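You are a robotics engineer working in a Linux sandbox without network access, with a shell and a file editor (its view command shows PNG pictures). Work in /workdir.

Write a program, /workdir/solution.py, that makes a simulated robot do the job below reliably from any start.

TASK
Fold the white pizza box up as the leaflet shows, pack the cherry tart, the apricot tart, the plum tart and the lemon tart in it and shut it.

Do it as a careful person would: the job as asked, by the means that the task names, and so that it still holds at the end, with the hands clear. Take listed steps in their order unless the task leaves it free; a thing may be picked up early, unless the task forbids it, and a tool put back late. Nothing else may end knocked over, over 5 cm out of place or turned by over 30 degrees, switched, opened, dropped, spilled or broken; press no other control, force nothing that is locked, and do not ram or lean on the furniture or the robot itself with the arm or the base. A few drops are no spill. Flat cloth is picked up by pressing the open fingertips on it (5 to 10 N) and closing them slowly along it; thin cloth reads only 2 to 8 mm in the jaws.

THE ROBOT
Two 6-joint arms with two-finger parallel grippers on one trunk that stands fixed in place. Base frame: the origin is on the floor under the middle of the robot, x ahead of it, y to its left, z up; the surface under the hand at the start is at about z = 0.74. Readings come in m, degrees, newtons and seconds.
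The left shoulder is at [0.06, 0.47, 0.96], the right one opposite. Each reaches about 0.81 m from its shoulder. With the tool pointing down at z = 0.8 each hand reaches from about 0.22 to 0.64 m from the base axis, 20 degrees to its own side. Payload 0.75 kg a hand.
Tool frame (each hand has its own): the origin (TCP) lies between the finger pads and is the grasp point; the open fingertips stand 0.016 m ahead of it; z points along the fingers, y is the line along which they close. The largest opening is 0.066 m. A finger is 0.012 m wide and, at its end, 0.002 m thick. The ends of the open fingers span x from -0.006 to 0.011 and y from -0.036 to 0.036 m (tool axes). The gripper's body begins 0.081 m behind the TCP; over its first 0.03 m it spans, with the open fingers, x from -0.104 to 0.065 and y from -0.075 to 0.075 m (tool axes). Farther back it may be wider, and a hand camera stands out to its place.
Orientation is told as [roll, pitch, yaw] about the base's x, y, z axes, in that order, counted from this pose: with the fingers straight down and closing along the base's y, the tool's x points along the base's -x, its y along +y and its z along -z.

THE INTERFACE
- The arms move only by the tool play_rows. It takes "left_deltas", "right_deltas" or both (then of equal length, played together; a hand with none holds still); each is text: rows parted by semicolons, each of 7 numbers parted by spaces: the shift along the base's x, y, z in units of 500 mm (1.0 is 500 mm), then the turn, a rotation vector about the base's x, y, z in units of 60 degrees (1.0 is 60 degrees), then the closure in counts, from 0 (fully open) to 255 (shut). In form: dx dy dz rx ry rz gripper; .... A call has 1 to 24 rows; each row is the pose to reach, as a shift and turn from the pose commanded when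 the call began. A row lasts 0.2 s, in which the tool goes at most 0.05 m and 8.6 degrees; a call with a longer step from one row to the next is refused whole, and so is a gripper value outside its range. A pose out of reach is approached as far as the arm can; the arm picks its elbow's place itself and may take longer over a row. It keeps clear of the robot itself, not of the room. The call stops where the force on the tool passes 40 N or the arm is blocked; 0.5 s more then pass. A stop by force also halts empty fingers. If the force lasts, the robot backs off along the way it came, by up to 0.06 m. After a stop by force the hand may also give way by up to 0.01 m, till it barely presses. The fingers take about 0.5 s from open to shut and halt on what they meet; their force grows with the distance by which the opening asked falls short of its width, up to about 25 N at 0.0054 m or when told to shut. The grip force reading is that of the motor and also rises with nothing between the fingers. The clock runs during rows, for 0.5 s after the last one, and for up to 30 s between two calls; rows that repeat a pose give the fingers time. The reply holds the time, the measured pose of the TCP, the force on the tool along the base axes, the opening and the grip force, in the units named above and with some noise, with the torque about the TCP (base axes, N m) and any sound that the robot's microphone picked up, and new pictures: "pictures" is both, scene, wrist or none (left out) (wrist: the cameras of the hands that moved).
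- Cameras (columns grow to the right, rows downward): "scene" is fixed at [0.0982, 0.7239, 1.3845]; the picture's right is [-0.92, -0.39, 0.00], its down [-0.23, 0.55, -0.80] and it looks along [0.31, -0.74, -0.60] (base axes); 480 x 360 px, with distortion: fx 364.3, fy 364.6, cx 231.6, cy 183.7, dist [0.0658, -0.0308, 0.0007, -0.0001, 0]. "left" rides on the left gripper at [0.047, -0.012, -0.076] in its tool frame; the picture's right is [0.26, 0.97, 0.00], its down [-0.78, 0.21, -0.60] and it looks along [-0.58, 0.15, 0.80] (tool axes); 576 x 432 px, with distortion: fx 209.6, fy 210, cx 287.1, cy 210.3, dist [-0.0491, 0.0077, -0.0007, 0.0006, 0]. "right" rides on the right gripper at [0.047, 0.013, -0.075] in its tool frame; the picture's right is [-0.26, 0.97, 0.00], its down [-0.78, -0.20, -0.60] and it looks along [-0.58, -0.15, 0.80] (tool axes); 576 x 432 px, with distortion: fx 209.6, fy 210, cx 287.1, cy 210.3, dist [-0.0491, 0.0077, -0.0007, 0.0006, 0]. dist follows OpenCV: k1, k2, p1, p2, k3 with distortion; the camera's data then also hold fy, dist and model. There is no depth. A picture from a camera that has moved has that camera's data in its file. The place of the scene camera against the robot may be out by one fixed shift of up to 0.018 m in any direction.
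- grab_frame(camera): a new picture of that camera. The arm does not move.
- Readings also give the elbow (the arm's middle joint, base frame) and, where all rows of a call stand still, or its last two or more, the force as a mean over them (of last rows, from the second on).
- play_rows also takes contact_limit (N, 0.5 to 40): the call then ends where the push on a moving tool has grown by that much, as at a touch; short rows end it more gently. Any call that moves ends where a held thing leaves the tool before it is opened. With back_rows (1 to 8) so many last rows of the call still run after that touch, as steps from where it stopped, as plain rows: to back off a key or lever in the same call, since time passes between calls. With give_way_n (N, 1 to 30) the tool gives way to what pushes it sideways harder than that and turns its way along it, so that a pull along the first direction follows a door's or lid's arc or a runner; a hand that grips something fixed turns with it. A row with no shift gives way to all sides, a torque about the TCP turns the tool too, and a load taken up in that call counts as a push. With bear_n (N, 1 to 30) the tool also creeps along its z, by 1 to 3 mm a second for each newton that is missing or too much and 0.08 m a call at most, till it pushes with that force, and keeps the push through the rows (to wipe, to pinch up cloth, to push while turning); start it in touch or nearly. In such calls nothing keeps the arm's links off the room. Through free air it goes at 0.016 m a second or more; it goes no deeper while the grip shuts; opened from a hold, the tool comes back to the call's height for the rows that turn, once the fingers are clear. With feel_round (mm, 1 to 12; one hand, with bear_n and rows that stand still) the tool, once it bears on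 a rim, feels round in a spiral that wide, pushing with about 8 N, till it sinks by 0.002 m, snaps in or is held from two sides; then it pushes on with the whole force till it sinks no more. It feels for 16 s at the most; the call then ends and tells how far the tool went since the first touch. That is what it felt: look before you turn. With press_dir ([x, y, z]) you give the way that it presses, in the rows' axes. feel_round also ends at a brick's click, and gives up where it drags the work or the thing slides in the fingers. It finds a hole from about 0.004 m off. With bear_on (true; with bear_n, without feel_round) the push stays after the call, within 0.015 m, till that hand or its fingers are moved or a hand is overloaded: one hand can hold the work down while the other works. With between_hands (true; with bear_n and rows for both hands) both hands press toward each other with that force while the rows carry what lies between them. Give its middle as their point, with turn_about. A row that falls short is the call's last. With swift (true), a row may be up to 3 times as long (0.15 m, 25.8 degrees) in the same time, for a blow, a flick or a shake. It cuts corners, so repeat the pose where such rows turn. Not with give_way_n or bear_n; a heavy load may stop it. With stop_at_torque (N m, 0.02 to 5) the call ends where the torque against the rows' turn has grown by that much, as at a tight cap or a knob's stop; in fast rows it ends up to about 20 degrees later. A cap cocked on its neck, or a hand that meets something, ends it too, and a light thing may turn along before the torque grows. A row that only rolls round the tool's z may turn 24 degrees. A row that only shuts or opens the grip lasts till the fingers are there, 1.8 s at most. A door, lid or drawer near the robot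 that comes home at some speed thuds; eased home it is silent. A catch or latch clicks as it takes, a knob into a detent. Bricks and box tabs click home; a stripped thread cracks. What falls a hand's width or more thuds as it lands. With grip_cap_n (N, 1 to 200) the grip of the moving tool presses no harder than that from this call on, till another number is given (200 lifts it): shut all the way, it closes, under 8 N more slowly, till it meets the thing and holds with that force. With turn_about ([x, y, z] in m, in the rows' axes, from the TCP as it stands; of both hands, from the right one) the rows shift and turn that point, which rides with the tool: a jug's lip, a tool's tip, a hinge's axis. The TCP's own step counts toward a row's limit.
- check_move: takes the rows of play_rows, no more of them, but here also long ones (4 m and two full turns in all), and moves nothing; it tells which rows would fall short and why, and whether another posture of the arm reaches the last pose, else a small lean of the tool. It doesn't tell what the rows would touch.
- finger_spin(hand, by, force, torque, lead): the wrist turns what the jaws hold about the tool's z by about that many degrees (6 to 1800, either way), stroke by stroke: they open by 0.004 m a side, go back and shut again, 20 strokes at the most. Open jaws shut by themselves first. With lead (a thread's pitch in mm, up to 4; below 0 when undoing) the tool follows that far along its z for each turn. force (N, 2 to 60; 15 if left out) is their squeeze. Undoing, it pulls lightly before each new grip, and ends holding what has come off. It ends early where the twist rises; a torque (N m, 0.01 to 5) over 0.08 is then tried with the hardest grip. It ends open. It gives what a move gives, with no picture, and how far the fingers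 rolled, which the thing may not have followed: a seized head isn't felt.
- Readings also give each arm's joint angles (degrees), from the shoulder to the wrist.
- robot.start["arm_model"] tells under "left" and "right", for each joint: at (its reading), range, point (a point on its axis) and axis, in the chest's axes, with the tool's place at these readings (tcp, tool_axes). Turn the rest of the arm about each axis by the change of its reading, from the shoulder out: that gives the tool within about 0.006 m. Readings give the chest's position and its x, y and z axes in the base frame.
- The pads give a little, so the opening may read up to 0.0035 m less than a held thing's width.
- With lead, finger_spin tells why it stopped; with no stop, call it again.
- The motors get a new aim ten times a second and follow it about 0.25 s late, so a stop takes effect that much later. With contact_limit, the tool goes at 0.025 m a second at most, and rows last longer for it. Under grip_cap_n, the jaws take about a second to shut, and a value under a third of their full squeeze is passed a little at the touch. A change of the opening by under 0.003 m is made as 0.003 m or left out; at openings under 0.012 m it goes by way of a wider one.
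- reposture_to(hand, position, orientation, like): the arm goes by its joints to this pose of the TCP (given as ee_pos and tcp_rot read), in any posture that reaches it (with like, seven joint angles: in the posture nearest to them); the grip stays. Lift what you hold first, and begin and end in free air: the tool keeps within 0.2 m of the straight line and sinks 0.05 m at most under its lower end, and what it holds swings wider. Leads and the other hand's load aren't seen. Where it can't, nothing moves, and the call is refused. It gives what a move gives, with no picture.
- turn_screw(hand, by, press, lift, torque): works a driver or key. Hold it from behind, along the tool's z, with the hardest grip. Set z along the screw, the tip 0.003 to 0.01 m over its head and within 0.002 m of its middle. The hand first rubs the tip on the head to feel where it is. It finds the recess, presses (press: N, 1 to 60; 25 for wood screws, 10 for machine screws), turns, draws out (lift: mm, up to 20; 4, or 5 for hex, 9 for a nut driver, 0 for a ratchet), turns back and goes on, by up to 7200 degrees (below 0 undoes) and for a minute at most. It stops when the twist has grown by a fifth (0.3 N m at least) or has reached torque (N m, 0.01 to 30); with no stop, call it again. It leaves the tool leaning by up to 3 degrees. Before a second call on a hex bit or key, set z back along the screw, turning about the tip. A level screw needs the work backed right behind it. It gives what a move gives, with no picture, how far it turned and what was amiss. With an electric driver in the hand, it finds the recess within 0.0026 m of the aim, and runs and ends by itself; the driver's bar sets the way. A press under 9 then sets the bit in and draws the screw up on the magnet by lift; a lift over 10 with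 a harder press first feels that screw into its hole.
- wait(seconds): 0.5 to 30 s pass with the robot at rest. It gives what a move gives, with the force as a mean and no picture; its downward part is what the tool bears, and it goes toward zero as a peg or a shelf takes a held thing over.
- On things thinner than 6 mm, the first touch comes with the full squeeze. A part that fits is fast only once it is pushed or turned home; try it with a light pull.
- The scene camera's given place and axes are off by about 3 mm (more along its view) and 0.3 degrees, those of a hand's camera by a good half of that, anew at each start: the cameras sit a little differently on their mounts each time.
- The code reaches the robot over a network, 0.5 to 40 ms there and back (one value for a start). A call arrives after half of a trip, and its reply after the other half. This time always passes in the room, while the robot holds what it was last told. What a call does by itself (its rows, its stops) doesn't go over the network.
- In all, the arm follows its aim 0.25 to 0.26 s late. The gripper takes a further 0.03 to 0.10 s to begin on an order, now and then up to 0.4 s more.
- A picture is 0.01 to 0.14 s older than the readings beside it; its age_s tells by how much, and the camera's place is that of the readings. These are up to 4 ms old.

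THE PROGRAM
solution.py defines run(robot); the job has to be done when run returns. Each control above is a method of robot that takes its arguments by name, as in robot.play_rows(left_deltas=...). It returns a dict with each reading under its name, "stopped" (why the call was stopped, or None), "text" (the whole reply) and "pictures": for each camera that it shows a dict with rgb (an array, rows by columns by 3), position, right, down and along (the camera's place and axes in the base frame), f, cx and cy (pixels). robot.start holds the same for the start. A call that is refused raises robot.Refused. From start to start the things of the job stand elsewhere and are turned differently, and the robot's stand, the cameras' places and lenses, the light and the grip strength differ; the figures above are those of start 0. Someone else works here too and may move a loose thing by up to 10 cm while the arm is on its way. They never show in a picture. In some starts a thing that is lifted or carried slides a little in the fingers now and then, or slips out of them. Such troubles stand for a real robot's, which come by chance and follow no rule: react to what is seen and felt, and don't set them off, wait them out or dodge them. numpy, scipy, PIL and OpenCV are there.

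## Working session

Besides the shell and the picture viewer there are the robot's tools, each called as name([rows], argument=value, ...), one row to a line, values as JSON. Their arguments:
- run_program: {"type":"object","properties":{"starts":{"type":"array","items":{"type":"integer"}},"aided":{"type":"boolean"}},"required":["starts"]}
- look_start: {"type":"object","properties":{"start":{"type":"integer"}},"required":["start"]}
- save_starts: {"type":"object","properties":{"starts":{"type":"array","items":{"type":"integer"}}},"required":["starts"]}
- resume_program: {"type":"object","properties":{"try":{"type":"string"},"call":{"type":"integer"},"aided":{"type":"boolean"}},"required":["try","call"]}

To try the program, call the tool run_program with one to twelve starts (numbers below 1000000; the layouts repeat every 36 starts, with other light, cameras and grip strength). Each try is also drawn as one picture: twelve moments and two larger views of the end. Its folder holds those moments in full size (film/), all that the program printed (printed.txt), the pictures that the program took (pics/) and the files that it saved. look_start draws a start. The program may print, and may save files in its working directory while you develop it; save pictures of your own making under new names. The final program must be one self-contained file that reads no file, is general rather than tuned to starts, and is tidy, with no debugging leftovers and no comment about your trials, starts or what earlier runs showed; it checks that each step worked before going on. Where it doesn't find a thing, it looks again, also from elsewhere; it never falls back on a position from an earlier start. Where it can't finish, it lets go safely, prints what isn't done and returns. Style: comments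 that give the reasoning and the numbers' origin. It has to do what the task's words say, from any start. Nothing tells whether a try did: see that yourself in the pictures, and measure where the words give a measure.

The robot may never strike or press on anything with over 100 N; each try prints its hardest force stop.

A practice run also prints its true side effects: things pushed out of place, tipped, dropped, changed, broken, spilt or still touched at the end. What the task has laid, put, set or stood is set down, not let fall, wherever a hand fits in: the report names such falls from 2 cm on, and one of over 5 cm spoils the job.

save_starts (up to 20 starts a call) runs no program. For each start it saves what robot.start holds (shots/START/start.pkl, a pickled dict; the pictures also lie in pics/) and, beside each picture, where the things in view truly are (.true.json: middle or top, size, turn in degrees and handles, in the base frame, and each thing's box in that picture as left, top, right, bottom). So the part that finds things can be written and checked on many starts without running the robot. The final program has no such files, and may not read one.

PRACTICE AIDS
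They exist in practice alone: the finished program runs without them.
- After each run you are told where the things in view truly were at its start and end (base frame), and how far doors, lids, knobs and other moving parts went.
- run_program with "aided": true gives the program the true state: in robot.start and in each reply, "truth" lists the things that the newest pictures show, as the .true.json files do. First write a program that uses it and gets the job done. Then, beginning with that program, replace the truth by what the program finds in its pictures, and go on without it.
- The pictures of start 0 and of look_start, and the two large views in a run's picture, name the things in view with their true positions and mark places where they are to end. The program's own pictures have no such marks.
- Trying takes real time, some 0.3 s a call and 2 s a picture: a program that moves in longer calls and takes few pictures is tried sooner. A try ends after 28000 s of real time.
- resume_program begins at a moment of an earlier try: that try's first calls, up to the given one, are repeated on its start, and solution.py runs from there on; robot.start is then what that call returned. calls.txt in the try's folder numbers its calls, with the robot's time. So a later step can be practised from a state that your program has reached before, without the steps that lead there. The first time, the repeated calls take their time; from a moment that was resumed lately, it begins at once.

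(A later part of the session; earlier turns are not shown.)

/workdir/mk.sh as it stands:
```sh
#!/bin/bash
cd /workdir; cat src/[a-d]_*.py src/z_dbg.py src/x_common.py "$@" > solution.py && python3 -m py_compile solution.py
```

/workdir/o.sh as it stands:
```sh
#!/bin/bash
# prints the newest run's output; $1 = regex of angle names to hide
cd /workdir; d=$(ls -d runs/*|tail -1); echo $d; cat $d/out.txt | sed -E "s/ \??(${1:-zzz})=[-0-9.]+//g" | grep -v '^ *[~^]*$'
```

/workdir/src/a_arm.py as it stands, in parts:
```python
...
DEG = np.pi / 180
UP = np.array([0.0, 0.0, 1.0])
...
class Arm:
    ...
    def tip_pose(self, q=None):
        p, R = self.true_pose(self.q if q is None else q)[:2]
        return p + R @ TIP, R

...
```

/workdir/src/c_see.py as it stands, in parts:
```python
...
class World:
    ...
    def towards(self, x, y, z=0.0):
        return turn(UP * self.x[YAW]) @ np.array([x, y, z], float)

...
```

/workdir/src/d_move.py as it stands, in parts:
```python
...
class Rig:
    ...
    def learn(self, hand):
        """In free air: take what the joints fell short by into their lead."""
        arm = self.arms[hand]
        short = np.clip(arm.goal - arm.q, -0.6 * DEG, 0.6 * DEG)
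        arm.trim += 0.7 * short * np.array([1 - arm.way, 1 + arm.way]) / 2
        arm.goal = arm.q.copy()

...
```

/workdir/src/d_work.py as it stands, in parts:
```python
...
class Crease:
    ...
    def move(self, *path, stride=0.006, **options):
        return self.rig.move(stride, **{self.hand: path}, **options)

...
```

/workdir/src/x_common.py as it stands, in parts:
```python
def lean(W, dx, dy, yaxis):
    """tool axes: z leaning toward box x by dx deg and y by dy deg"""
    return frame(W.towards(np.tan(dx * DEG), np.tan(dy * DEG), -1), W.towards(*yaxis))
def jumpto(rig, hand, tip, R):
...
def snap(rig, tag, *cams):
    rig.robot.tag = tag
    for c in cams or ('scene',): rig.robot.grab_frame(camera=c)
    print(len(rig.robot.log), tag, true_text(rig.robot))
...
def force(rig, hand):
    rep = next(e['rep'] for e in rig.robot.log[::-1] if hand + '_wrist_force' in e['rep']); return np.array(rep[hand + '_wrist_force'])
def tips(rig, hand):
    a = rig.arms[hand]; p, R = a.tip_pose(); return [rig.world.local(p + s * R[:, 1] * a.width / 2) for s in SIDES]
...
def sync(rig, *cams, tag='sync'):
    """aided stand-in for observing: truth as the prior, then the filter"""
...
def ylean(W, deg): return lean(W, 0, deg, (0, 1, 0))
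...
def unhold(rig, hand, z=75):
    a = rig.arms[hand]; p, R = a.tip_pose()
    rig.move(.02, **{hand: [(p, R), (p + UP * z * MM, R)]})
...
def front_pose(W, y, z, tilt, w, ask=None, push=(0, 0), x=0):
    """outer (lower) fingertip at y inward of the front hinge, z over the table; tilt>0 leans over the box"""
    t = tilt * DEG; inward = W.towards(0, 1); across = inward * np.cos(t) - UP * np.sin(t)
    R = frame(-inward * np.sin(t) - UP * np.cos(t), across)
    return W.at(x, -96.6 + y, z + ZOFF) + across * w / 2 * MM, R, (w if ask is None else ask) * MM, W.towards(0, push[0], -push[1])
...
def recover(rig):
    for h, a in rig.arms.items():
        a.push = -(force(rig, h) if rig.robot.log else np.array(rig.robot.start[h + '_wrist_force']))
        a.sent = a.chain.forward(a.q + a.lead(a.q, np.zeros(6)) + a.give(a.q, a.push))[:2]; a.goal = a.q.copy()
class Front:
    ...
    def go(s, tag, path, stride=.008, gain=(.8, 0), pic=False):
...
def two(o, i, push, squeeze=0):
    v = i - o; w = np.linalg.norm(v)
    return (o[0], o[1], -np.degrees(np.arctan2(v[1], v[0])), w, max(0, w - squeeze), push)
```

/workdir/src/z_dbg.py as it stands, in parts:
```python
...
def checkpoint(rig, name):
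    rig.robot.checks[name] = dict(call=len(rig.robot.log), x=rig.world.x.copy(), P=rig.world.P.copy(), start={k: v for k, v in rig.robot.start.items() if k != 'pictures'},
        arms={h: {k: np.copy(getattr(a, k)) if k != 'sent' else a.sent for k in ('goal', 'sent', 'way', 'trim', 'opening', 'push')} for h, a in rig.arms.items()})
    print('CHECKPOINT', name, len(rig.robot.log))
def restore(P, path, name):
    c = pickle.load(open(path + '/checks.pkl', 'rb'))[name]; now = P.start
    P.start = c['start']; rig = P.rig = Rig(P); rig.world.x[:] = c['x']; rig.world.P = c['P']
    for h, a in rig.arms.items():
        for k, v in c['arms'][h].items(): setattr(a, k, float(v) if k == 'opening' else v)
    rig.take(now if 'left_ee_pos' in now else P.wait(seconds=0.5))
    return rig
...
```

```bash
cd /workdir; cat > src/e36.py <<'E'
def link(phi, sigma, r, d=36):
    top = np.interp(sigma, [66, 100, 130, 160, 180], [59, 60, 80, 85, 70])
    u = lambda a: np.array([-np.cos(a * DEG), np.sin(a * DEG)]); n = lambda a: -u(a + 90)
    o = np.array([0, 1.4]) + r * u(phi) + 1.4 * n(phi)
    i = np.array([0, 1.4]) + 48 * u(phi) + 6.8 * u(phi + top) + d * u(phi + sigma) + 1.4 * n(phi + sigma)
    return o, i
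def experiment(P):
    rig = restore(P, '/workdir/runs/056_start8', 'creased'); W = rig.world
    F = Front(rig); F.bias[:] = 2, 1
    def lifted(b, f, ask=0):
        t = b * DEG
        return (-48.5 * np.cos(t), 2.5 + 48.5 * np.sin(t), b - 20 if b < 35 else 15, 2, ask, (f * np.sin(t), -f * np.cos(t)))
    F.go('lift', [lifted(b, min(b / 4, 4)) for b in range(10, 51, 10)], gain=(.5, .5))
    F.go('down', [lifted(b, 0) for b in (35, 25)], gain=(0, 0))
    p = lifted(25, 0, 24); F.go('free', [p, p, (p[0] - 15, p[1] + 70) + p[2:]], .015, gain=(0, 0))
    F.bias[:] = -1, 0
    rig.move(.02, right=[front_pose(W, -100, 110, -20, 66), front_pose(W, -110, 44, -62, 66)]); rig.learn('right')
    F.go('under', [(-62, 14, -62, 66), (-38, 10, -62, 66)], gain=(0, .5))
    def arc(b):
        t = b * DEG; f = 4.2
        return (-40 * np.cos(t) - 1.4 * np.sin(t), 1.4 + 40 * np.sin(t) - 1.4 * np.cos(t), -62, 66, None, (f * np.sin(t), -f * np.cos(t)))
    F.go('arc60', [arc(b) for b in range(24, 61, 6)], gain=(.8, .5))
    F.go('arc72', [arc(b) for b in (66, 72)], gain=(.8, .5))
    F.go('arc80', [arc(b) for b in (76, 80)], gain=(.8, .5), pic=True)
    checkpoint(rig, 'arc'); print(F.bias)
    def at(phi, s, r, push, sq=0): return two(*link(phi, s, r), push, sq)
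    F.go('touch', [at(80, 40, 40, (4.2, 0))] * 3 + [at(80, 66, 40, (4, 0))])
    F.go('s85', [at(82, s, 40, (2, 3)) for s in (75, 85)])
    F.go('s100', [at(84, s, 40, (0, 5)) for s in (92, 100)])
    F.go('s110', [at(86, s, 38, (0, 6)) for s in (105, 110)], pic=True)
    checkpoint(rig, 'flat'); print(F.bias)
    unhold(rig, 'left', 80); snap(rig, 'free', 'left')
    R = ylean(W, -30)
    rig.move(.03, left=[(W.at(-130, 30, 85), R, 0), (W.at(-125, 30, 40), R, 0)]); rig.learn('left')
    for x, f in ((-101, 1.5), (-97, 2)):
        rig.move(.006, left=[(W.at(x, 30, 40), R, 0, W.towards(f, 0))]); snap(rig, 'near', 'left', 'right')
    rig.move(.02, left=[(W.at(-125, 30, 40), R, 0), (W.at(-125, 30, 90), R, 0)]); snap(rig, 'left it', 'left', 'right')
    checkpoint(rig, 'near')
    R = lean(W, 15, -35, (0, 1, 0))
    rig.move(.03, left=[(W.at(128, 50, 90), R, 0), (W.at(128, 50, 40), R, 0)]); rig.learn('left')
    for x, f in ((105, 1.5), (101, 2)):
        rig.move(.006, left=[(W.at(x, 50, 40), R, 0, W.towards(-f, 0))]); snap(rig, 'far', 'left', 'right')
    checkpoint(rig, 'far')
E
./mk.sh src/e36.py
```

```text
(no output)
```

resume_program(try="056_start8", call=183, aided=true)

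```text
start 8: the program ran to its end; ended at 291 s after 44 calls; force stops 0; side effects: tart box front is still touched; tart box inner is still touched; tart box right side is still touched; picture: runs/057_start8/film.png
truly, at the start (base frame, m): white pizza box middle [0.41, -0.125, 0.741], turned -2.0 degrees; cherry tart middle [0.361, 0.388, 0.751], turned -47.0 degrees; white pizza box inside top [0.41, -0.123, 0.743], turned -2.0 degrees; apricot tart middle [0.45, -0.415, 0.751], turned 57.0 degrees; plum tart middle [0.538, 0.393, 0.751], turned 169.0 degrees; lemon tart middle [0.56, -0.455, 0.751], turned -56.0 degrees; white pizza box inner wall middle [0.403, -0.3, 0.741], turned to 0.0 degrees (shut 90.0, open 0.0); white pizza box wall top middle [0.404, -0.273, 0.741], turned to -0.0 degrees (shut 90.0, open 0.0); white pizza box front wall middle [0.405, -0.246, 0.741], turned to -0.0 degrees (shut 90.0, open 0.0); white pizza box right front ear middle [0.52, -0.252, 0.741], turned to -0.0 degrees (shut 90.0, open 0.0); white pizza box left front ear middle [0.289, -0.243, 0.741], turned to -0.0 degrees (shut 90.0, open 0.0); white pizza box left back ear middle [0.299, -0.001, 0.741], turned to 0.0 degrees (shut 90.0, open 0.0); white pizza box left lid wing middle [0.313, 0.118, 0.741], turned to 0.0 degrees (shut 90.0, open 0.0); white pizza box back wall middle [0.414, -0.004, 0.741], turned to -0.0 degrees (shut 90.0, open 0.0); white pizza box lid middle [0.418, 0.111, 0.741], turned to 0.0 degrees (shut 90.0, open 0.0); white pizza box right side middle [0.525, -0.129, 0.741], turned to 0.0 degrees (shut 90.0, open 0.0)
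truly, at the end (base frame, m): white pizza box middle [0.411, -0.055, 0.741], turned 1.0 degrees; cherry tart middle [0.361, 0.388, 0.751], turned -47.0 degrees; white pizza box inside top [0.411, -0.054, 0.743], turned 1.0 degrees; apricot tart middle [0.451, -0.415, 0.751], turned 57.0 degrees; plum tart middle [0.538, 0.393, 0.751], turned 169.0 degrees; lemon tart middle [0.56, -0.455, 0.751], turned -56.0 degrees; white pizza box wall top middle [0.413, -0.151, 0.79], turned to 86.6 degrees (shut 90.0, open 0.0); white pizza box inner wall middle [0.412, -0.125, 0.786], turned to 17.8 degrees (shut 90.0, open 0.0); white pizza box front wall middle [0.413, -0.153, 0.766], turned to 86.6 degrees (shut 90.0, open 0.0); white pizza box right back ear middle [0.474, 0.047, 0.765], turned to 73.2 degrees (shut 90.0, open 0.0); white pizza box right side middle [0.502, -0.054, 0.766], turned to 91.6 degrees (shut 90.0, open 0.0); white pizza box right front ear middle [0.475, -0.14, 0.765], turned to 105.9 degrees (shut 90.0, open 0.0); white pizza box left front ear middle [0.35, -0.142, 0.765], turned to 106.0 degrees (shut 90.0, open 0.0); white pizza box left side middle [0.32, -0.057, 0.766], turned to 91.6 degrees (shut 90.0, open 0.0); white pizza box back wall middle [0.409, 0.065, 0.741], turned to 0.0 degrees (shut 90.0, open 0.0); white pizza box left back ear middle [0.345, 0.044, 0.765], turned to 74.9 degrees (shut 90.0, open 0.0)
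truly, parts that move: white pizza box inner wall turns from 90 (shut) to 0 (open) degrees: 0 at the start, 0 to 17.9 on the way, 17.8 at the end; white pizza box wall top turns from 90 (shut) to 0 (open) degrees: -0 at the start, -0 to 112.7 on the way, 86.6 at the end; white pizza box front wall turns from 90 (shut) to 0 (open) degrees: -0 at the start, -0.1 to 87 on the way, 86.6 at the end; white pizza box right front ear turns from 90 (shut) to 0 (open) degrees: -0 at the start, -0 to 107.4 on the way, 105.9 at the end; white pizza box left front ear turns from 90 (shut) to 0 (open) degrees: -0 at the start, -0 to 107.9 on the way, 106 at the end; white pizza box left back ear turns from 90 (shut) to 0 (open) degrees: 0 at the start, 0 to 75.2 on the way, 74.9 at the end; white pizza box left lid wing turns from 90 (shut) to 0 (open) degrees: 0 at the start, 0 to 0.2 on the way, 0.2 at the end; white pizza box back wall turns from 90 (shut) to 0 (open) degrees: -0 at the start, -0 to 0.2 on the way, 0 at the end
```

```bash
cd /workdir; ./o.sh 'flap|wing.|be.'
```

```text
runs/057_start8
lift e [-1.2 -2.8] bias [ 1.4 -0.4] w2.2 [ 8.1  3.5 -2.8] g 31.5 | 2 lift box(410.0 -55.0 741.0 y1.0 t0.0) front=51.9 top=49.9 inner=5.7 side+=74.1 fe+=75.4 side-=74.5 fe-=75.7
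down e [ 1.1 -1.1] bias [ 1.4 -0.4] w2.2 [ 1.6 -2.5 -0.8] g 30.6 | 4 down box(410.0 -55.0 741.0 y1.0 t0.0) front=23.9 top=67.2 inner=5.8 side+=74.1 fe+=73.7 side-=74.5 fe-=75.6
free e [ 8.6 -1.4] bias [ 1.4 -0.4] w24.2 [10.1  8.7  0. ] g 0.1 | 6 free box(410.0 -55.0 741.0 y1.0 t0.0) front=23.3 top=59.1 inner=6.3 side+=74.1 fe+=73.7 side-=74.5 fe-=75.6
under e [0.1 0.9] bias [-1.   0.4] w66.0 [ 2.8  1.4 -2.1] g 0.0 | 9 under box(410.0 -55.0 741.0 y1.0 t0.0) front=23.3 top=59.1 inner=6.4 side+=74.1 fe+=73.7 side-=74.5 fe-=75.6
arc60 e [ 1.5 -0.1] bias [0.2 0.4] w66.0 [-1.5 -4.9 -2.7] g 0.0 | 11 arc60 box(410.0 -55.0 741.0 y1.0 t0.0) front=57.8 top=59.0 inner=6.4 side+=73.4 fe+=77.7 side-=74.1 fe-=78.1
arc72 e [-1.7 -0.4] bias [-1.2  0.2] w66.0 [-0.5 -2.6 -3.1] g 0.2 | 13 arc72 box(410.0 -55.0 741.0 y1.0 t0.0) front=74.0 top=57.7 inner=6.4 side+=73.3 fe+=84.7 side-=74.0 fe-=84.2
arc80 e [ 0.5 -0.1] bias [-0.8  0.2] w66.0 [ 1.6 -3.7 -4.2] g 0.1 | 16 arc80 box(410.0 -55.0 741.0 y1.0 t0.0) front=78.7 top=54.4 inner=6.4 side+=73.3 fe+=89.6 side-=74.0 fe-=89.1
CHECKPOINT arc 16
[-0.8  0.2]
touch e [-0.6 -1. ] bias [-1.3  0.2] w47.4 [ 0.5 -2.4 -3.3] g 0.3 | 18 touch box(410.0 -55.0 741.0 y1.0 t0.0) front=80.4 top=55.8 inner=9.3 side+=74.4 fe+=92.9 side-=74.9 fe-=92.4
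s85 e [ 0.8 -1.6] bias [-0.6  0.2] w47.4 [3.2 0.  2.1] g 0.1 | 20 s85 box(410.0 -55.0 741.0 y1.0 t0.0) front=83.4 top=65.4 inner=12.9 side+=78.5 fe+=101.9 side-=78.7 fe-=101.5
s100 e [2.5 1.2] bias [1.4 0.2] w44.3 [-1.  -0.9  2.2] g 0.4 | 22 s100 box(410.0 -55.0 741.0 y1.0 t0.0) front=81.9 top=83.2 inner=16.7 side+=87.9 fe+=103.1 side-=87.9 fe-=103.3
s110 e [-0.7 -1.2] bias [0.8 0.2] w42.2 [-7.2 -6.6  4.2] g 2.4 | 25 s110 box(410.0 -55.0 741.0 y1.0 t0.0) front=87.0 top=85.8 inner=17.9 side+=91.6 fe+=107.4 side-=91.6 fe-=107.9
CHECKPOINT flat 25
[0.8 0.2]
27 free box(410.0 -55.0 741.0 y1.0 t0.0) front=87.0 top=85.8 inner=17.9 side+=91.6 fe+=107.2 side-=91.6 fe-=107.5
31 near box(411.0 -55.0 741.0 y1.0 t0.0) front=86.9 top=86.1 inner=17.9 side+=91.6 ?fe+=107.2 side-=91.6 fe-=107.0
34 near box(412.0 -56.0 741.0 y0.0 t0.0) front=86.8 top=86.2 inner=17.9 side+=91.6 ?fe+=107.2 side-=91.6 fe-=106.8
37 left it box(412.0 -56.0 741.0 y0.0 t0.0) front=86.8 top=86.2 inner=17.9 side+=91.6 ?fe+=107.2 side-=91.6 fe-=106.6
CHECKPOINT near 37
41 far box(412.0 -56.0 741.0 y0.0 t0.0) front=86.6 top=86.5 inner=17.9 side+=91.6 fe+=106.0 side-=91.6 fe-=106.1
44 far box(411.0 -55.0 741.0 y1.0 t0.0) front=86.6 top=86.6 inner=17.8 side+=91.6 fe+=105.9 side-=91.6 fe-=106.0
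CHECKPOINT far 44
```

```bash
cd /workdir; cat > src/e37.py <<'E'
def link(phi, sigma, r, d=36):
    top = np.interp(sigma, [66, 100, 130, 160, 180], [59, 83, 80, 85, 70])
    u = lambda a: np.array([-np.cos(a * DEG), np.sin(a * DEG)]); n = lambda a: -u(a + 90)
    o = np.array([0, 1.4]) + r * u(phi) + 1.4 * n(phi)
    i = np.array([0, 1.4]) + 48 * u(phi) + 6.8 * u(phi + top) + d * u(phi + sigma) + 1.4 * n(phi + sigma)
    return o, i
def experiment(P):
    rig = restore(P, '/workdir/runs/057_start8', 'flat'); W = rig.world
    F = Front(rig); F.bias[:] = .8, .2; F.N = 18
    def at(s, f, d=36, sq=0):
        i = link(89, s, 40, d)[1]; return two(link(89, s, i[1] - 1.4)[0], i, (0, f), sq)
    for s, f, d in ((120, 7, 36), (130, 7, 36), (140, 7, 37), (150, 6, 38), (160, 5, 40), (168, 4, 41)):
        F.go(f's{s}', [at(s - 5, f, d), at(s, f, d)], .005, gain=(.5, .5), pic=True)
        if s == 160: checkpoint(rig, 's160')
    checkpoint(rig, 's168'); print(F.bias)
    p = at(178, 4, 41); F.go('pinch', [p[:4] + (0, p[5])] * 4, pic=True)
    print(P.log[-3]['rep']['text'])
    checkpoint(rig, 'pinched')
    F.go('open', [p[:4] + (24, (0, 0))] * 3, pic=True)
E
./mk.sh src/e37.py
```

```text
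(no output)
```

resume_program(try="057_start8", call=208, aided=true)

```text
start 8: the program ran to its end; ended at 291 s after 24 calls; force stops 3, the hardest at 42 N; side effects: tart box is still touched; picture: runs/058_start8/film.png
truly, at the start (base frame, m): white pizza box middle [0.41, -0.125, 0.741], turned -2.0 degrees; cherry tart middle [0.361, 0.388, 0.751], turned -47.0 degrees; white pizza box inside top [0.41, -0.123, 0.743], turned -2.0 degrees; apricot tart middle [0.45, -0.415, 0.751], turned 57.0 degrees; plum tart middle [0.538, 0.393, 0.751], turned 169.0 degrees; lemon tart middle [0.56, -0.455, 0.751], turned -56.0 degrees; white pizza box inner wall middle [0.403, -0.3, 0.741], turned to 0.0 degrees (shut 90.0, open 0.0); white pizza box wall top middle [0.404, -0.273, 0.741], turned to -0.0 degrees (shut 90.0, open 0.0); white pizza box front wall middle [0.405, -0.246, 0.741], turned to -0.0 degrees (shut 90.0, open 0.0); white pizza box right front ear middle [0.52, -0.252, 0.741], turned to -0.0 degrees (shut 90.0, open 0.0); white pizza box left front ear middle [0.289, -0.243, 0.741], turned to -0.0 degrees (shut 90.0, open 0.0); white pizza box left back ear middle [0.299, -0.001, 0.741], turned to 0.0 degrees (shut 90.0, open 0.0); white pizza box left lid wing middle [0.313, 0.118, 0.741], turned to 0.0 degrees (shut 90.0, open 0.0); white pizza box back wall middle [0.414, -0.004, 0.741], turned to -0.0 degrees (shut 90.0, open 0.0); white pizza box lid middle [0.418, 0.111, 0.741], turned to 0.0 degrees (shut 90.0, open 0.0); white pizza box right side middle [0.525, -0.129, 0.741], turned to 0.0 degrees (shut 90.0, open 0.0)
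truly, at the end (base frame, m): white pizza box middle [0.412, -0.054, 0.741], turned 1.0 degrees; cherry tart middle [0.361, 0.388, 0.751], turned -47.0 degrees; white pizza box inside top [0.412, -0.053, 0.743], turned 1.0 degrees; apricot tart middle [0.451, -0.415, 0.751], turned 57.0 degrees; plum tart middle [0.538, 0.393, 0.751], turned 169.0 degrees; lemon tart middle [0.56, -0.455, 0.751], turned -56.0 degrees; white pizza box front wall middle [0.414, -0.151, 0.766], turned to 89.7 degrees (shut 90.0, open 0.0); white pizza box inner wall middle [0.414, -0.144, 0.768], turned to 108.5 degrees (shut 90.0, open 0.0); white pizza box wall top middle [0.414, -0.148, 0.791], turned to 69.7 degrees (shut 90.0, open 0.0); white pizza box back wall middle [0.409, 0.066, 0.741], turned to 0.1 degrees (shut 90.0, open 0.0); white pizza box left back ear middle [0.344, 0.045, 0.766], turned to 74.8 degrees (shut 90.0, open 0.0); white pizza box left side middle [0.32, -0.056, 0.766], turned to 88.3 degrees (shut 90.0, open 0.0); white pizza box right back ear middle [0.476, 0.048, 0.766], turned to 73.2 degrees (shut 90.0, open 0.0); white pizza box right side middle [0.504, -0.052, 0.766], turned to 88.3 degrees (shut 90.0, open 0.0); white pizza box lid middle [0.407, 0.182, 0.742], turned to -0.1 degrees (shut 90.0, open 0.0); white pizza box left lid wing middle [0.301, 0.183, 0.742], turned to 0.2 degrees (shut 90.0, open 0.0)
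truly, parts that move: white pizza box inner wall turns from 90 (shut) to 0 (open) degrees: 0 at the start, 0 to 108.5 on the way, 108.5 at the end; white pizza box wall top turns from 90 (shut) to 0 (open) degrees: -0 at the start, -0 to 96.7 on the way, 69.7 at the end; white pizza box front wall turns from 90 (shut) to 0 (open) degrees: -0 at the start, -0.1 to 89.9 on the way, 89.7 at the end; white pizza box right front ear turns from 90 (shut) to 0 (open) degrees: -0 at the start, -0 to 107.4 on the way, 89.6 at the end; white pizza box left front ear turns from 90 (shut) to 0 (open) degrees: -0 at the start, -0 to 107.9 on the way, 89.9 at the end; white pizza box left back ear turns from 90 (shut) to 0 (open) degrees: 0 at the start, 0 to 75 on the way, 74.8 at the end; white pizza box left lid wing turns from 90 (shut) to 0 (open) degrees: 0 at the start, 0 to 0.2 on the way, 0.2 at the end; white pizza box back wall turns from 90 (shut) to 0 (open) degrees: -0 at the start, -0 to 0.1 on the way, 0.1 at the end
```

```bash
cd /workdir; ./o.sh 'flap|wing.|be.'
```

```text
runs/058_start8
s120 e [ 1.3 -9. ] bias [ 1.4 -4.3] w41.8 [-13.8 -16.4  11.1] g 7.1 | 3 s120 box(410.0 -55.0 741.0 y1.0 t0.0) front=87.2 top=82.3 inner=24.0 side+=91.7 fe+=106.7 side-=91.7 fe-=107.2
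4 STOPPED stopped in row 5 (right hand): the force on the tool passed its limit at 42 N (the readings are from after the stop); the commanded pose is now the measured one
s130 e [  2.4 -13.6] bias [  2.6 -11.1] w43.7 [-2.  -3.3  2.9] g 7.5 | 6 s130 box(410.0 -55.0 741.0 y1.0 t0.0) front=86.2 top=83.9 inner=24.0 side+=91.4 fe+=102.3 side-=91.6 fe-=103.8
7 STOPPED stopped in row 6 (right hand): the force on the tool passed its limit at 40 N (the readings are from after the stop); the commanded pose is now the measured one
s140 e [  0.3 -17.5] bias [  2.7 -19.9] w37.8 [-1.8 -2.5  2.3] g 7.5 | 9 s140 box(410.0 -55.0 741.0 y1.0 t0.0) front=88.9 top=81.7 inner=28.7 side+=88.2 fe+=92.2 side-=91.7 fe-=103.2
10 STOPPED stopped in row 7 (right hand): the force on the tool passed its limit at 40 N (the readings are from after the stop); the commanded pose is now the measured one
s150 e [ 2.4 -6.7] bias [  4.  -23.2] w36.6 [ 5.8  3.3 -1.5] g 3.3 | 12 s150 box(410.0 -57.0 742.0 y1.0 t0.0) front=88.8 top=96.1 inner=37.7 side+=89.9 fe+=89.5 side-=89.9 ?fe-=103.2
s160 e [-2.  9.] bias [  3.  -18.8] w25.7 [-0.7 -0.6  6.5] g 14.4 | 15 s160 box(412.0 -54.0 741.0 y1.0 t0.0) front=89.0 top=96.6 inner=61.9 side+=90.0 fe+=89.6 side-=90.0 ?fe-=103.2
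CHECKPOINT s160 15
s168 e [-2.   6.9] bias [  2.  -15.3] w20.1 [2.8 0.4 1.2] g 13.2 | 18 s168 box(412.0 -54.0 741.0 y1.0 t0.0) front=88.6 top=82.9 inner=82.6 side+=89.3 fe+=89.5 side-=89.3 ?fe-=103.2
CHECKPOINT s168 18
[  2.  -15.3]
pinch e [-1.8  5.9] bias [  0.6 -15.3] w8.1 [ 0.4 -1.8 -1.6] g 30.2 | 21 pinch box(412.0 -54.0 741.0 y1.0 t0.0) front=89.9 top=72.3 inner=108.0 side+=88.5 fe+=89.6 side-=88.4 ?fe-=103.2
time: 289.0
left_ee_pos: [0.4195, -0.0151, 0.7625]
left_tcp_rot: [-32.0, 5.3, 5.6]
left_wrist_force: [-4.7, 3.8, 15.6]
left_moment: [-0.02, 0.03, -0.08]
left_width: 0.0
left_finger_force: 24.5
left_joint angles: [46.0, 52.5, 0.0, 70.6, 37.7, 39.8, 27.2]
left_elbow: [0.2499, 0.273, 1.0951]
right_ee_pos: [0.4216, -0.1395, 0.7596]
right_tcp_rot: [-1.2, -5.2, 5.5]
right_wrist_force: [0.4, -1.8, -1.6]
right_moment: [0.05, 0.12, 0.04]
right_width: 0.0081
right_finger_force: 30.2
right_joint angles: [44.1, 41.6, 0.0, 86.9, -5.6, 48.4, 42.2]
right_elbow: [0.235, -0.3, 1.145]
left joints allow a turn about the tool's z of: [200.0, -140.0]
right joints allow a turn about the tool's z of: [130.0, -210.0]
chest position: [-0.0002, 0.0, 0.9601]
chest axes: [[1.0, 0.0, 0.0002], [0.0, 1.0, -0.0001], [-0.0002, 0.0001, 1.0]]
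stops so far: 3, the hardest at 42 N
CHECKPOINT pinched 21
open e [4.9 2.9] bias [  4.5 -15.3] w24.2 [-9.5 -8.6 -1.8] g 0.2 | 24 open box(412.0 -54.0 741.0 y1.0 t0.0) front=89.7 top=69.7 inner=108.5 side+=88.3 fe+=89.6 side-=88.3 ?fe-=103.2
```

```bash
cd /workdir; cat > src/e38.py <<'E'
def experiment(P):
    rig = restore(P, '/workdir/runs/058_start8', 'pinched'); W = rig.world; a = rig.arms['right']
    def go(tag, stride=.004, cams=('left',), **kw):
        try: rig.move(stride, **kw)
        except Halted: recover(rig)
        print(tips(rig, 'right')[1], force(rig, 'right'), end=' '); snap(rig, tag, *cams)
    p, R = a.tip_pose()
    go('up', .02, right=[(p, R, .024), (p, R, .024), (p + UP * .09, R, .024)])
    R = lean(W, 0, 0, (1, 0, 0))
    jumpto(rig, 'right', W.at(0, -93, 100), R); sync(rig, 'right', 'left')
    rig.move(.02, right=[(W.at(0, -93, 66), R, .03)]); rig.learn('right')
    for z, f in ((58, 0), (56, 6), (55, 12), (54, 18), (54, 24), (54, 30)):
        go(f'press{f}', right=[(W.at(0, -93, z), R, .03, -UP * f)])
    checkpoint(rig, 'pressed')
    go('off', .01, ('left', 'right'), right=[(W.at(0, -93, 55), R, .03), (W.at(0, -93, 90), R, .03)])
    checkpoint(rig, 'off')
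E
./mk.sh src/e38.py
```

```text
(no output)
```

resume_program(try="058_start8", call=229, aided=true)

```text
start 8: the program ran to its end; ended at 305 s after 21 calls; force stops 4, the hardest at 42 N; side effects: tart box is still touched; picture: runs/059_start8/film.png
truly, at the start (base frame, m): white pizza box middle [0.41, -0.125, 0.741], turned -2.0 degrees; cherry tart middle [0.361, 0.388, 0.751], turned -47.0 degrees; white pizza box inside top [0.41, -0.123, 0.743], turned -2.0 degrees; apricot tart middle [0.45, -0.415, 0.751], turned 57.0 degrees; plum tart middle [0.538, 0.393, 0.751], turned 169.0 degrees; lemon tart middle [0.56, -0.455, 0.751], turned -56.0 degrees; white pizza box inner wall middle [0.403, -0.3, 0.741], turned to 0.0 degrees (shut 90.0, open 0.0); white pizza box wall top middle [0.404, -0.273, 0.741], turned to -0.0 degrees (shut 90.0, open 0.0); white pizza box front wall middle [0.405, -0.246, 0.741], turned to -0.0 degrees (shut 90.0, open 0.0); white pizza box right front ear middle [0.52, -0.252, 0.741], turned to -0.0 degrees (shut 90.0, open 0.0); white pizza box left front ear middle [0.289, -0.243, 0.741], turned to -0.0 degrees (shut 90.0, open 0.0); white pizza box left back ear middle [0.299, -0.001, 0.741], turned to 0.0 degrees (shut 90.0, open 0.0); white pizza box left lid wing middle [0.313, 0.118, 0.741], turned to 0.0 degrees (shut 90.0, open 0.0); white pizza box back wall middle [0.414, -0.004, 0.741], turned to -0.0 degrees (shut 90.0, open 0.0); white pizza box lid middle [0.418, 0.111, 0.741], turned to 0.0 degrees (shut 90.0, open 0.0); white pizza box right side middle [0.525, -0.129, 0.741], turned to 0.0 degrees (shut 90.0, open 0.0)
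truly, at the end (base frame, m): white pizza box middle [0.412, -0.054, 0.741], turned 1.0 degrees; cherry tart middle [0.361, 0.388, 0.751], turned -47.0 degrees; white pizza box inside top [0.412, -0.053, 0.743], turned 1.0 degrees; apricot tart middle [0.451, -0.415, 0.751], turned 57.0 degrees; plum tart middle [0.538, 0.393, 0.751], turned 169.0 degrees; lemon tart middle [0.56, -0.455, 0.751], turned -56.0 degrees; white pizza box wall top middle [0.414, -0.148, 0.791], turned to 69.8 degrees (shut 90.0, open 0.0); white pizza box inner wall middle [0.414, -0.144, 0.768], turned to 107.9 degrees (shut 90.0, open 0.0); white pizza box front wall middle [0.414, -0.151, 0.766], turned to 89.7 degrees (shut 90.0, open 0.0); white pizza box back wall middle [0.409, 0.066, 0.742], turned to 0.0 degrees (shut 90.0, open 0.0); white pizza box left side middle [0.32, -0.056, 0.766], turned to 88.3 degrees (shut 90.0, open 0.0); white pizza box left back ear middle [0.344, 0.045, 0.766], turned to 74.8 degrees (shut 90.0, open 0.0); white pizza box right side middle [0.504, -0.052, 0.766], turned to 88.3 degrees (shut 90.0, open 0.0); white pizza box right back ear middle [0.476, 0.048, 0.766], turned to 73.1 degrees (shut 90.0, open 0.0); white pizza box lid middle [0.407, 0.182, 0.742], turned to -0.0 degrees (shut 90.0, open 0.0); white pizza box left lid wing middle [0.301, 0.183, 0.742], turned to 0.2 degrees (shut 90.0, open 0.0)
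truly, parts that move: white pizza box inner wall turns from 90 (shut) to 0 (open) degrees: 0 at the start, 0 to 108.5 on the way, 107.9 at the end; white pizza box wall top turns from 90 (shut) to 0 (open) degrees: -0 at the start, -0 to 96.7 on the way, 69.8 at the end; white pizza box front wall turns from 90 (shut) to 0 (open) degrees: -0 at the start, -0 to 89.9 on the way, 89.7 at the end; white pizza box right front ear turns from 90 (shut) to 0 (open) degrees: -0 at the start, -0 to 107.4 on the way, 89.6 at the end; white pizza box left front ear turns from 90 (shut) to 0 (open) degrees: -0 at the start, -0 to 107.9 on the way, 89.6 at the end; white pizza box left back ear turns from 90 (shut) to 0 (open) degrees: 0 at the start, 0 to 74.9 on the way, 74.8 at the end; white pizza box left lid wing turns from 90 (shut) to 0 (open) degrees: 0 at the start, 0 to 0.2 on the way, 0.2 at the end; white pizza box back wall turns from 90 (shut) to 0 (open) degrees: -0 at the start, -0 to 0.1 on the way, 0 at the end
```

```bash
cd /workdir; ./o.sh 'flap|wing.|be.'
```

```text
runs/059_start8
[ 15.9 -76.  110.5] [ 4.6  3.2 -0.8] 2 up box(412.0 -54.0 741.0 y1.0 t0.0) front=89.7 top=69.7 inner=108.5 side+=88.3 ?fe+=89.6 side-=88.3 ?fe-=89.6
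5 sync q0.90 off [-1.   5.4] yaw1.5 box(412.0 -54.0 741.0 y1.0 t0.0) front=89.7 top=69.7 inner=108.4 side+=88.3 ?fe+=89.6 side-=88.3 ?fe-=89.6
[ 13.7 -93.3  58. ] [-8.9 -6.8 -2.8] 8 press0 box(412.0 -54.0 741.0 y1.0 t0.0) front=89.7 top=69.7 inner=108.3 side+=88.3 ?fe+=89.6 side-=88.3 ?fe-=89.6
[ 13.5 -93.7  55.9] [-9.7 -9.8  1.5] 10 press6 box(412.0 -54.0 741.0 y1.0 t0.0) front=89.7 top=69.8 inner=108.1 side+=88.3 ?fe+=89.6 side-=88.3 ?fe-=89.6
[ 13.5 -93.6  55.8] [-3.5 -4.1 12.3] 12 press12 box(412.0 -54.0 741.0 y1.0 t0.0) front=89.8 top=69.9 inner=108.0 side+=88.3 ?fe+=89.6 side-=88.3 ?fe-=89.6
[ 13.7 -93.6  55.6] [-1.9 -3.3 18.5] 14 press18 box(412.0 -54.0 741.0 y1.0 t0.0) front=89.7 top=70.0 inner=107.9 side+=88.3 ?fe+=89.6 side-=88.3 ?fe-=89.6
[ 13.6 -93.7  55.5] [-8.3 -8.3 20.8] 16 press24 box(412.0 -54.0 741.0 y1.0 t0.0) front=89.7 top=70.1 inner=107.8 side+=88.3 ?fe+=89.6 side-=88.3 ?fe-=89.6
17 STOPPED stopped in row 4 (right hand): the force on the tool passed its limit at 40 N (the readings are from after the stop); the commanded pose is now the measured one
[ 13.5 -93.7  55.8] [-1.   0.3  3.2] 18 press30 box(412.0 -54.0 741.0 y1.0 t0.0) front=89.7 top=69.9 inner=107.9 side+=88.3 ?fe+=89.6 side-=88.3 ?fe-=89.6
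CHECKPOINT pressed 18
[ 15.7 -91.9  92.4] [3.6 2.8 0.6] 21 off box(412.0 -54.0 741.0 y1.0 t0.0) front=89.7 top=69.8 inner=107.9 side+=88.3 ?fe+=89.6 side-=88.3 ?fe-=89.6
CHECKPOINT off 21
```

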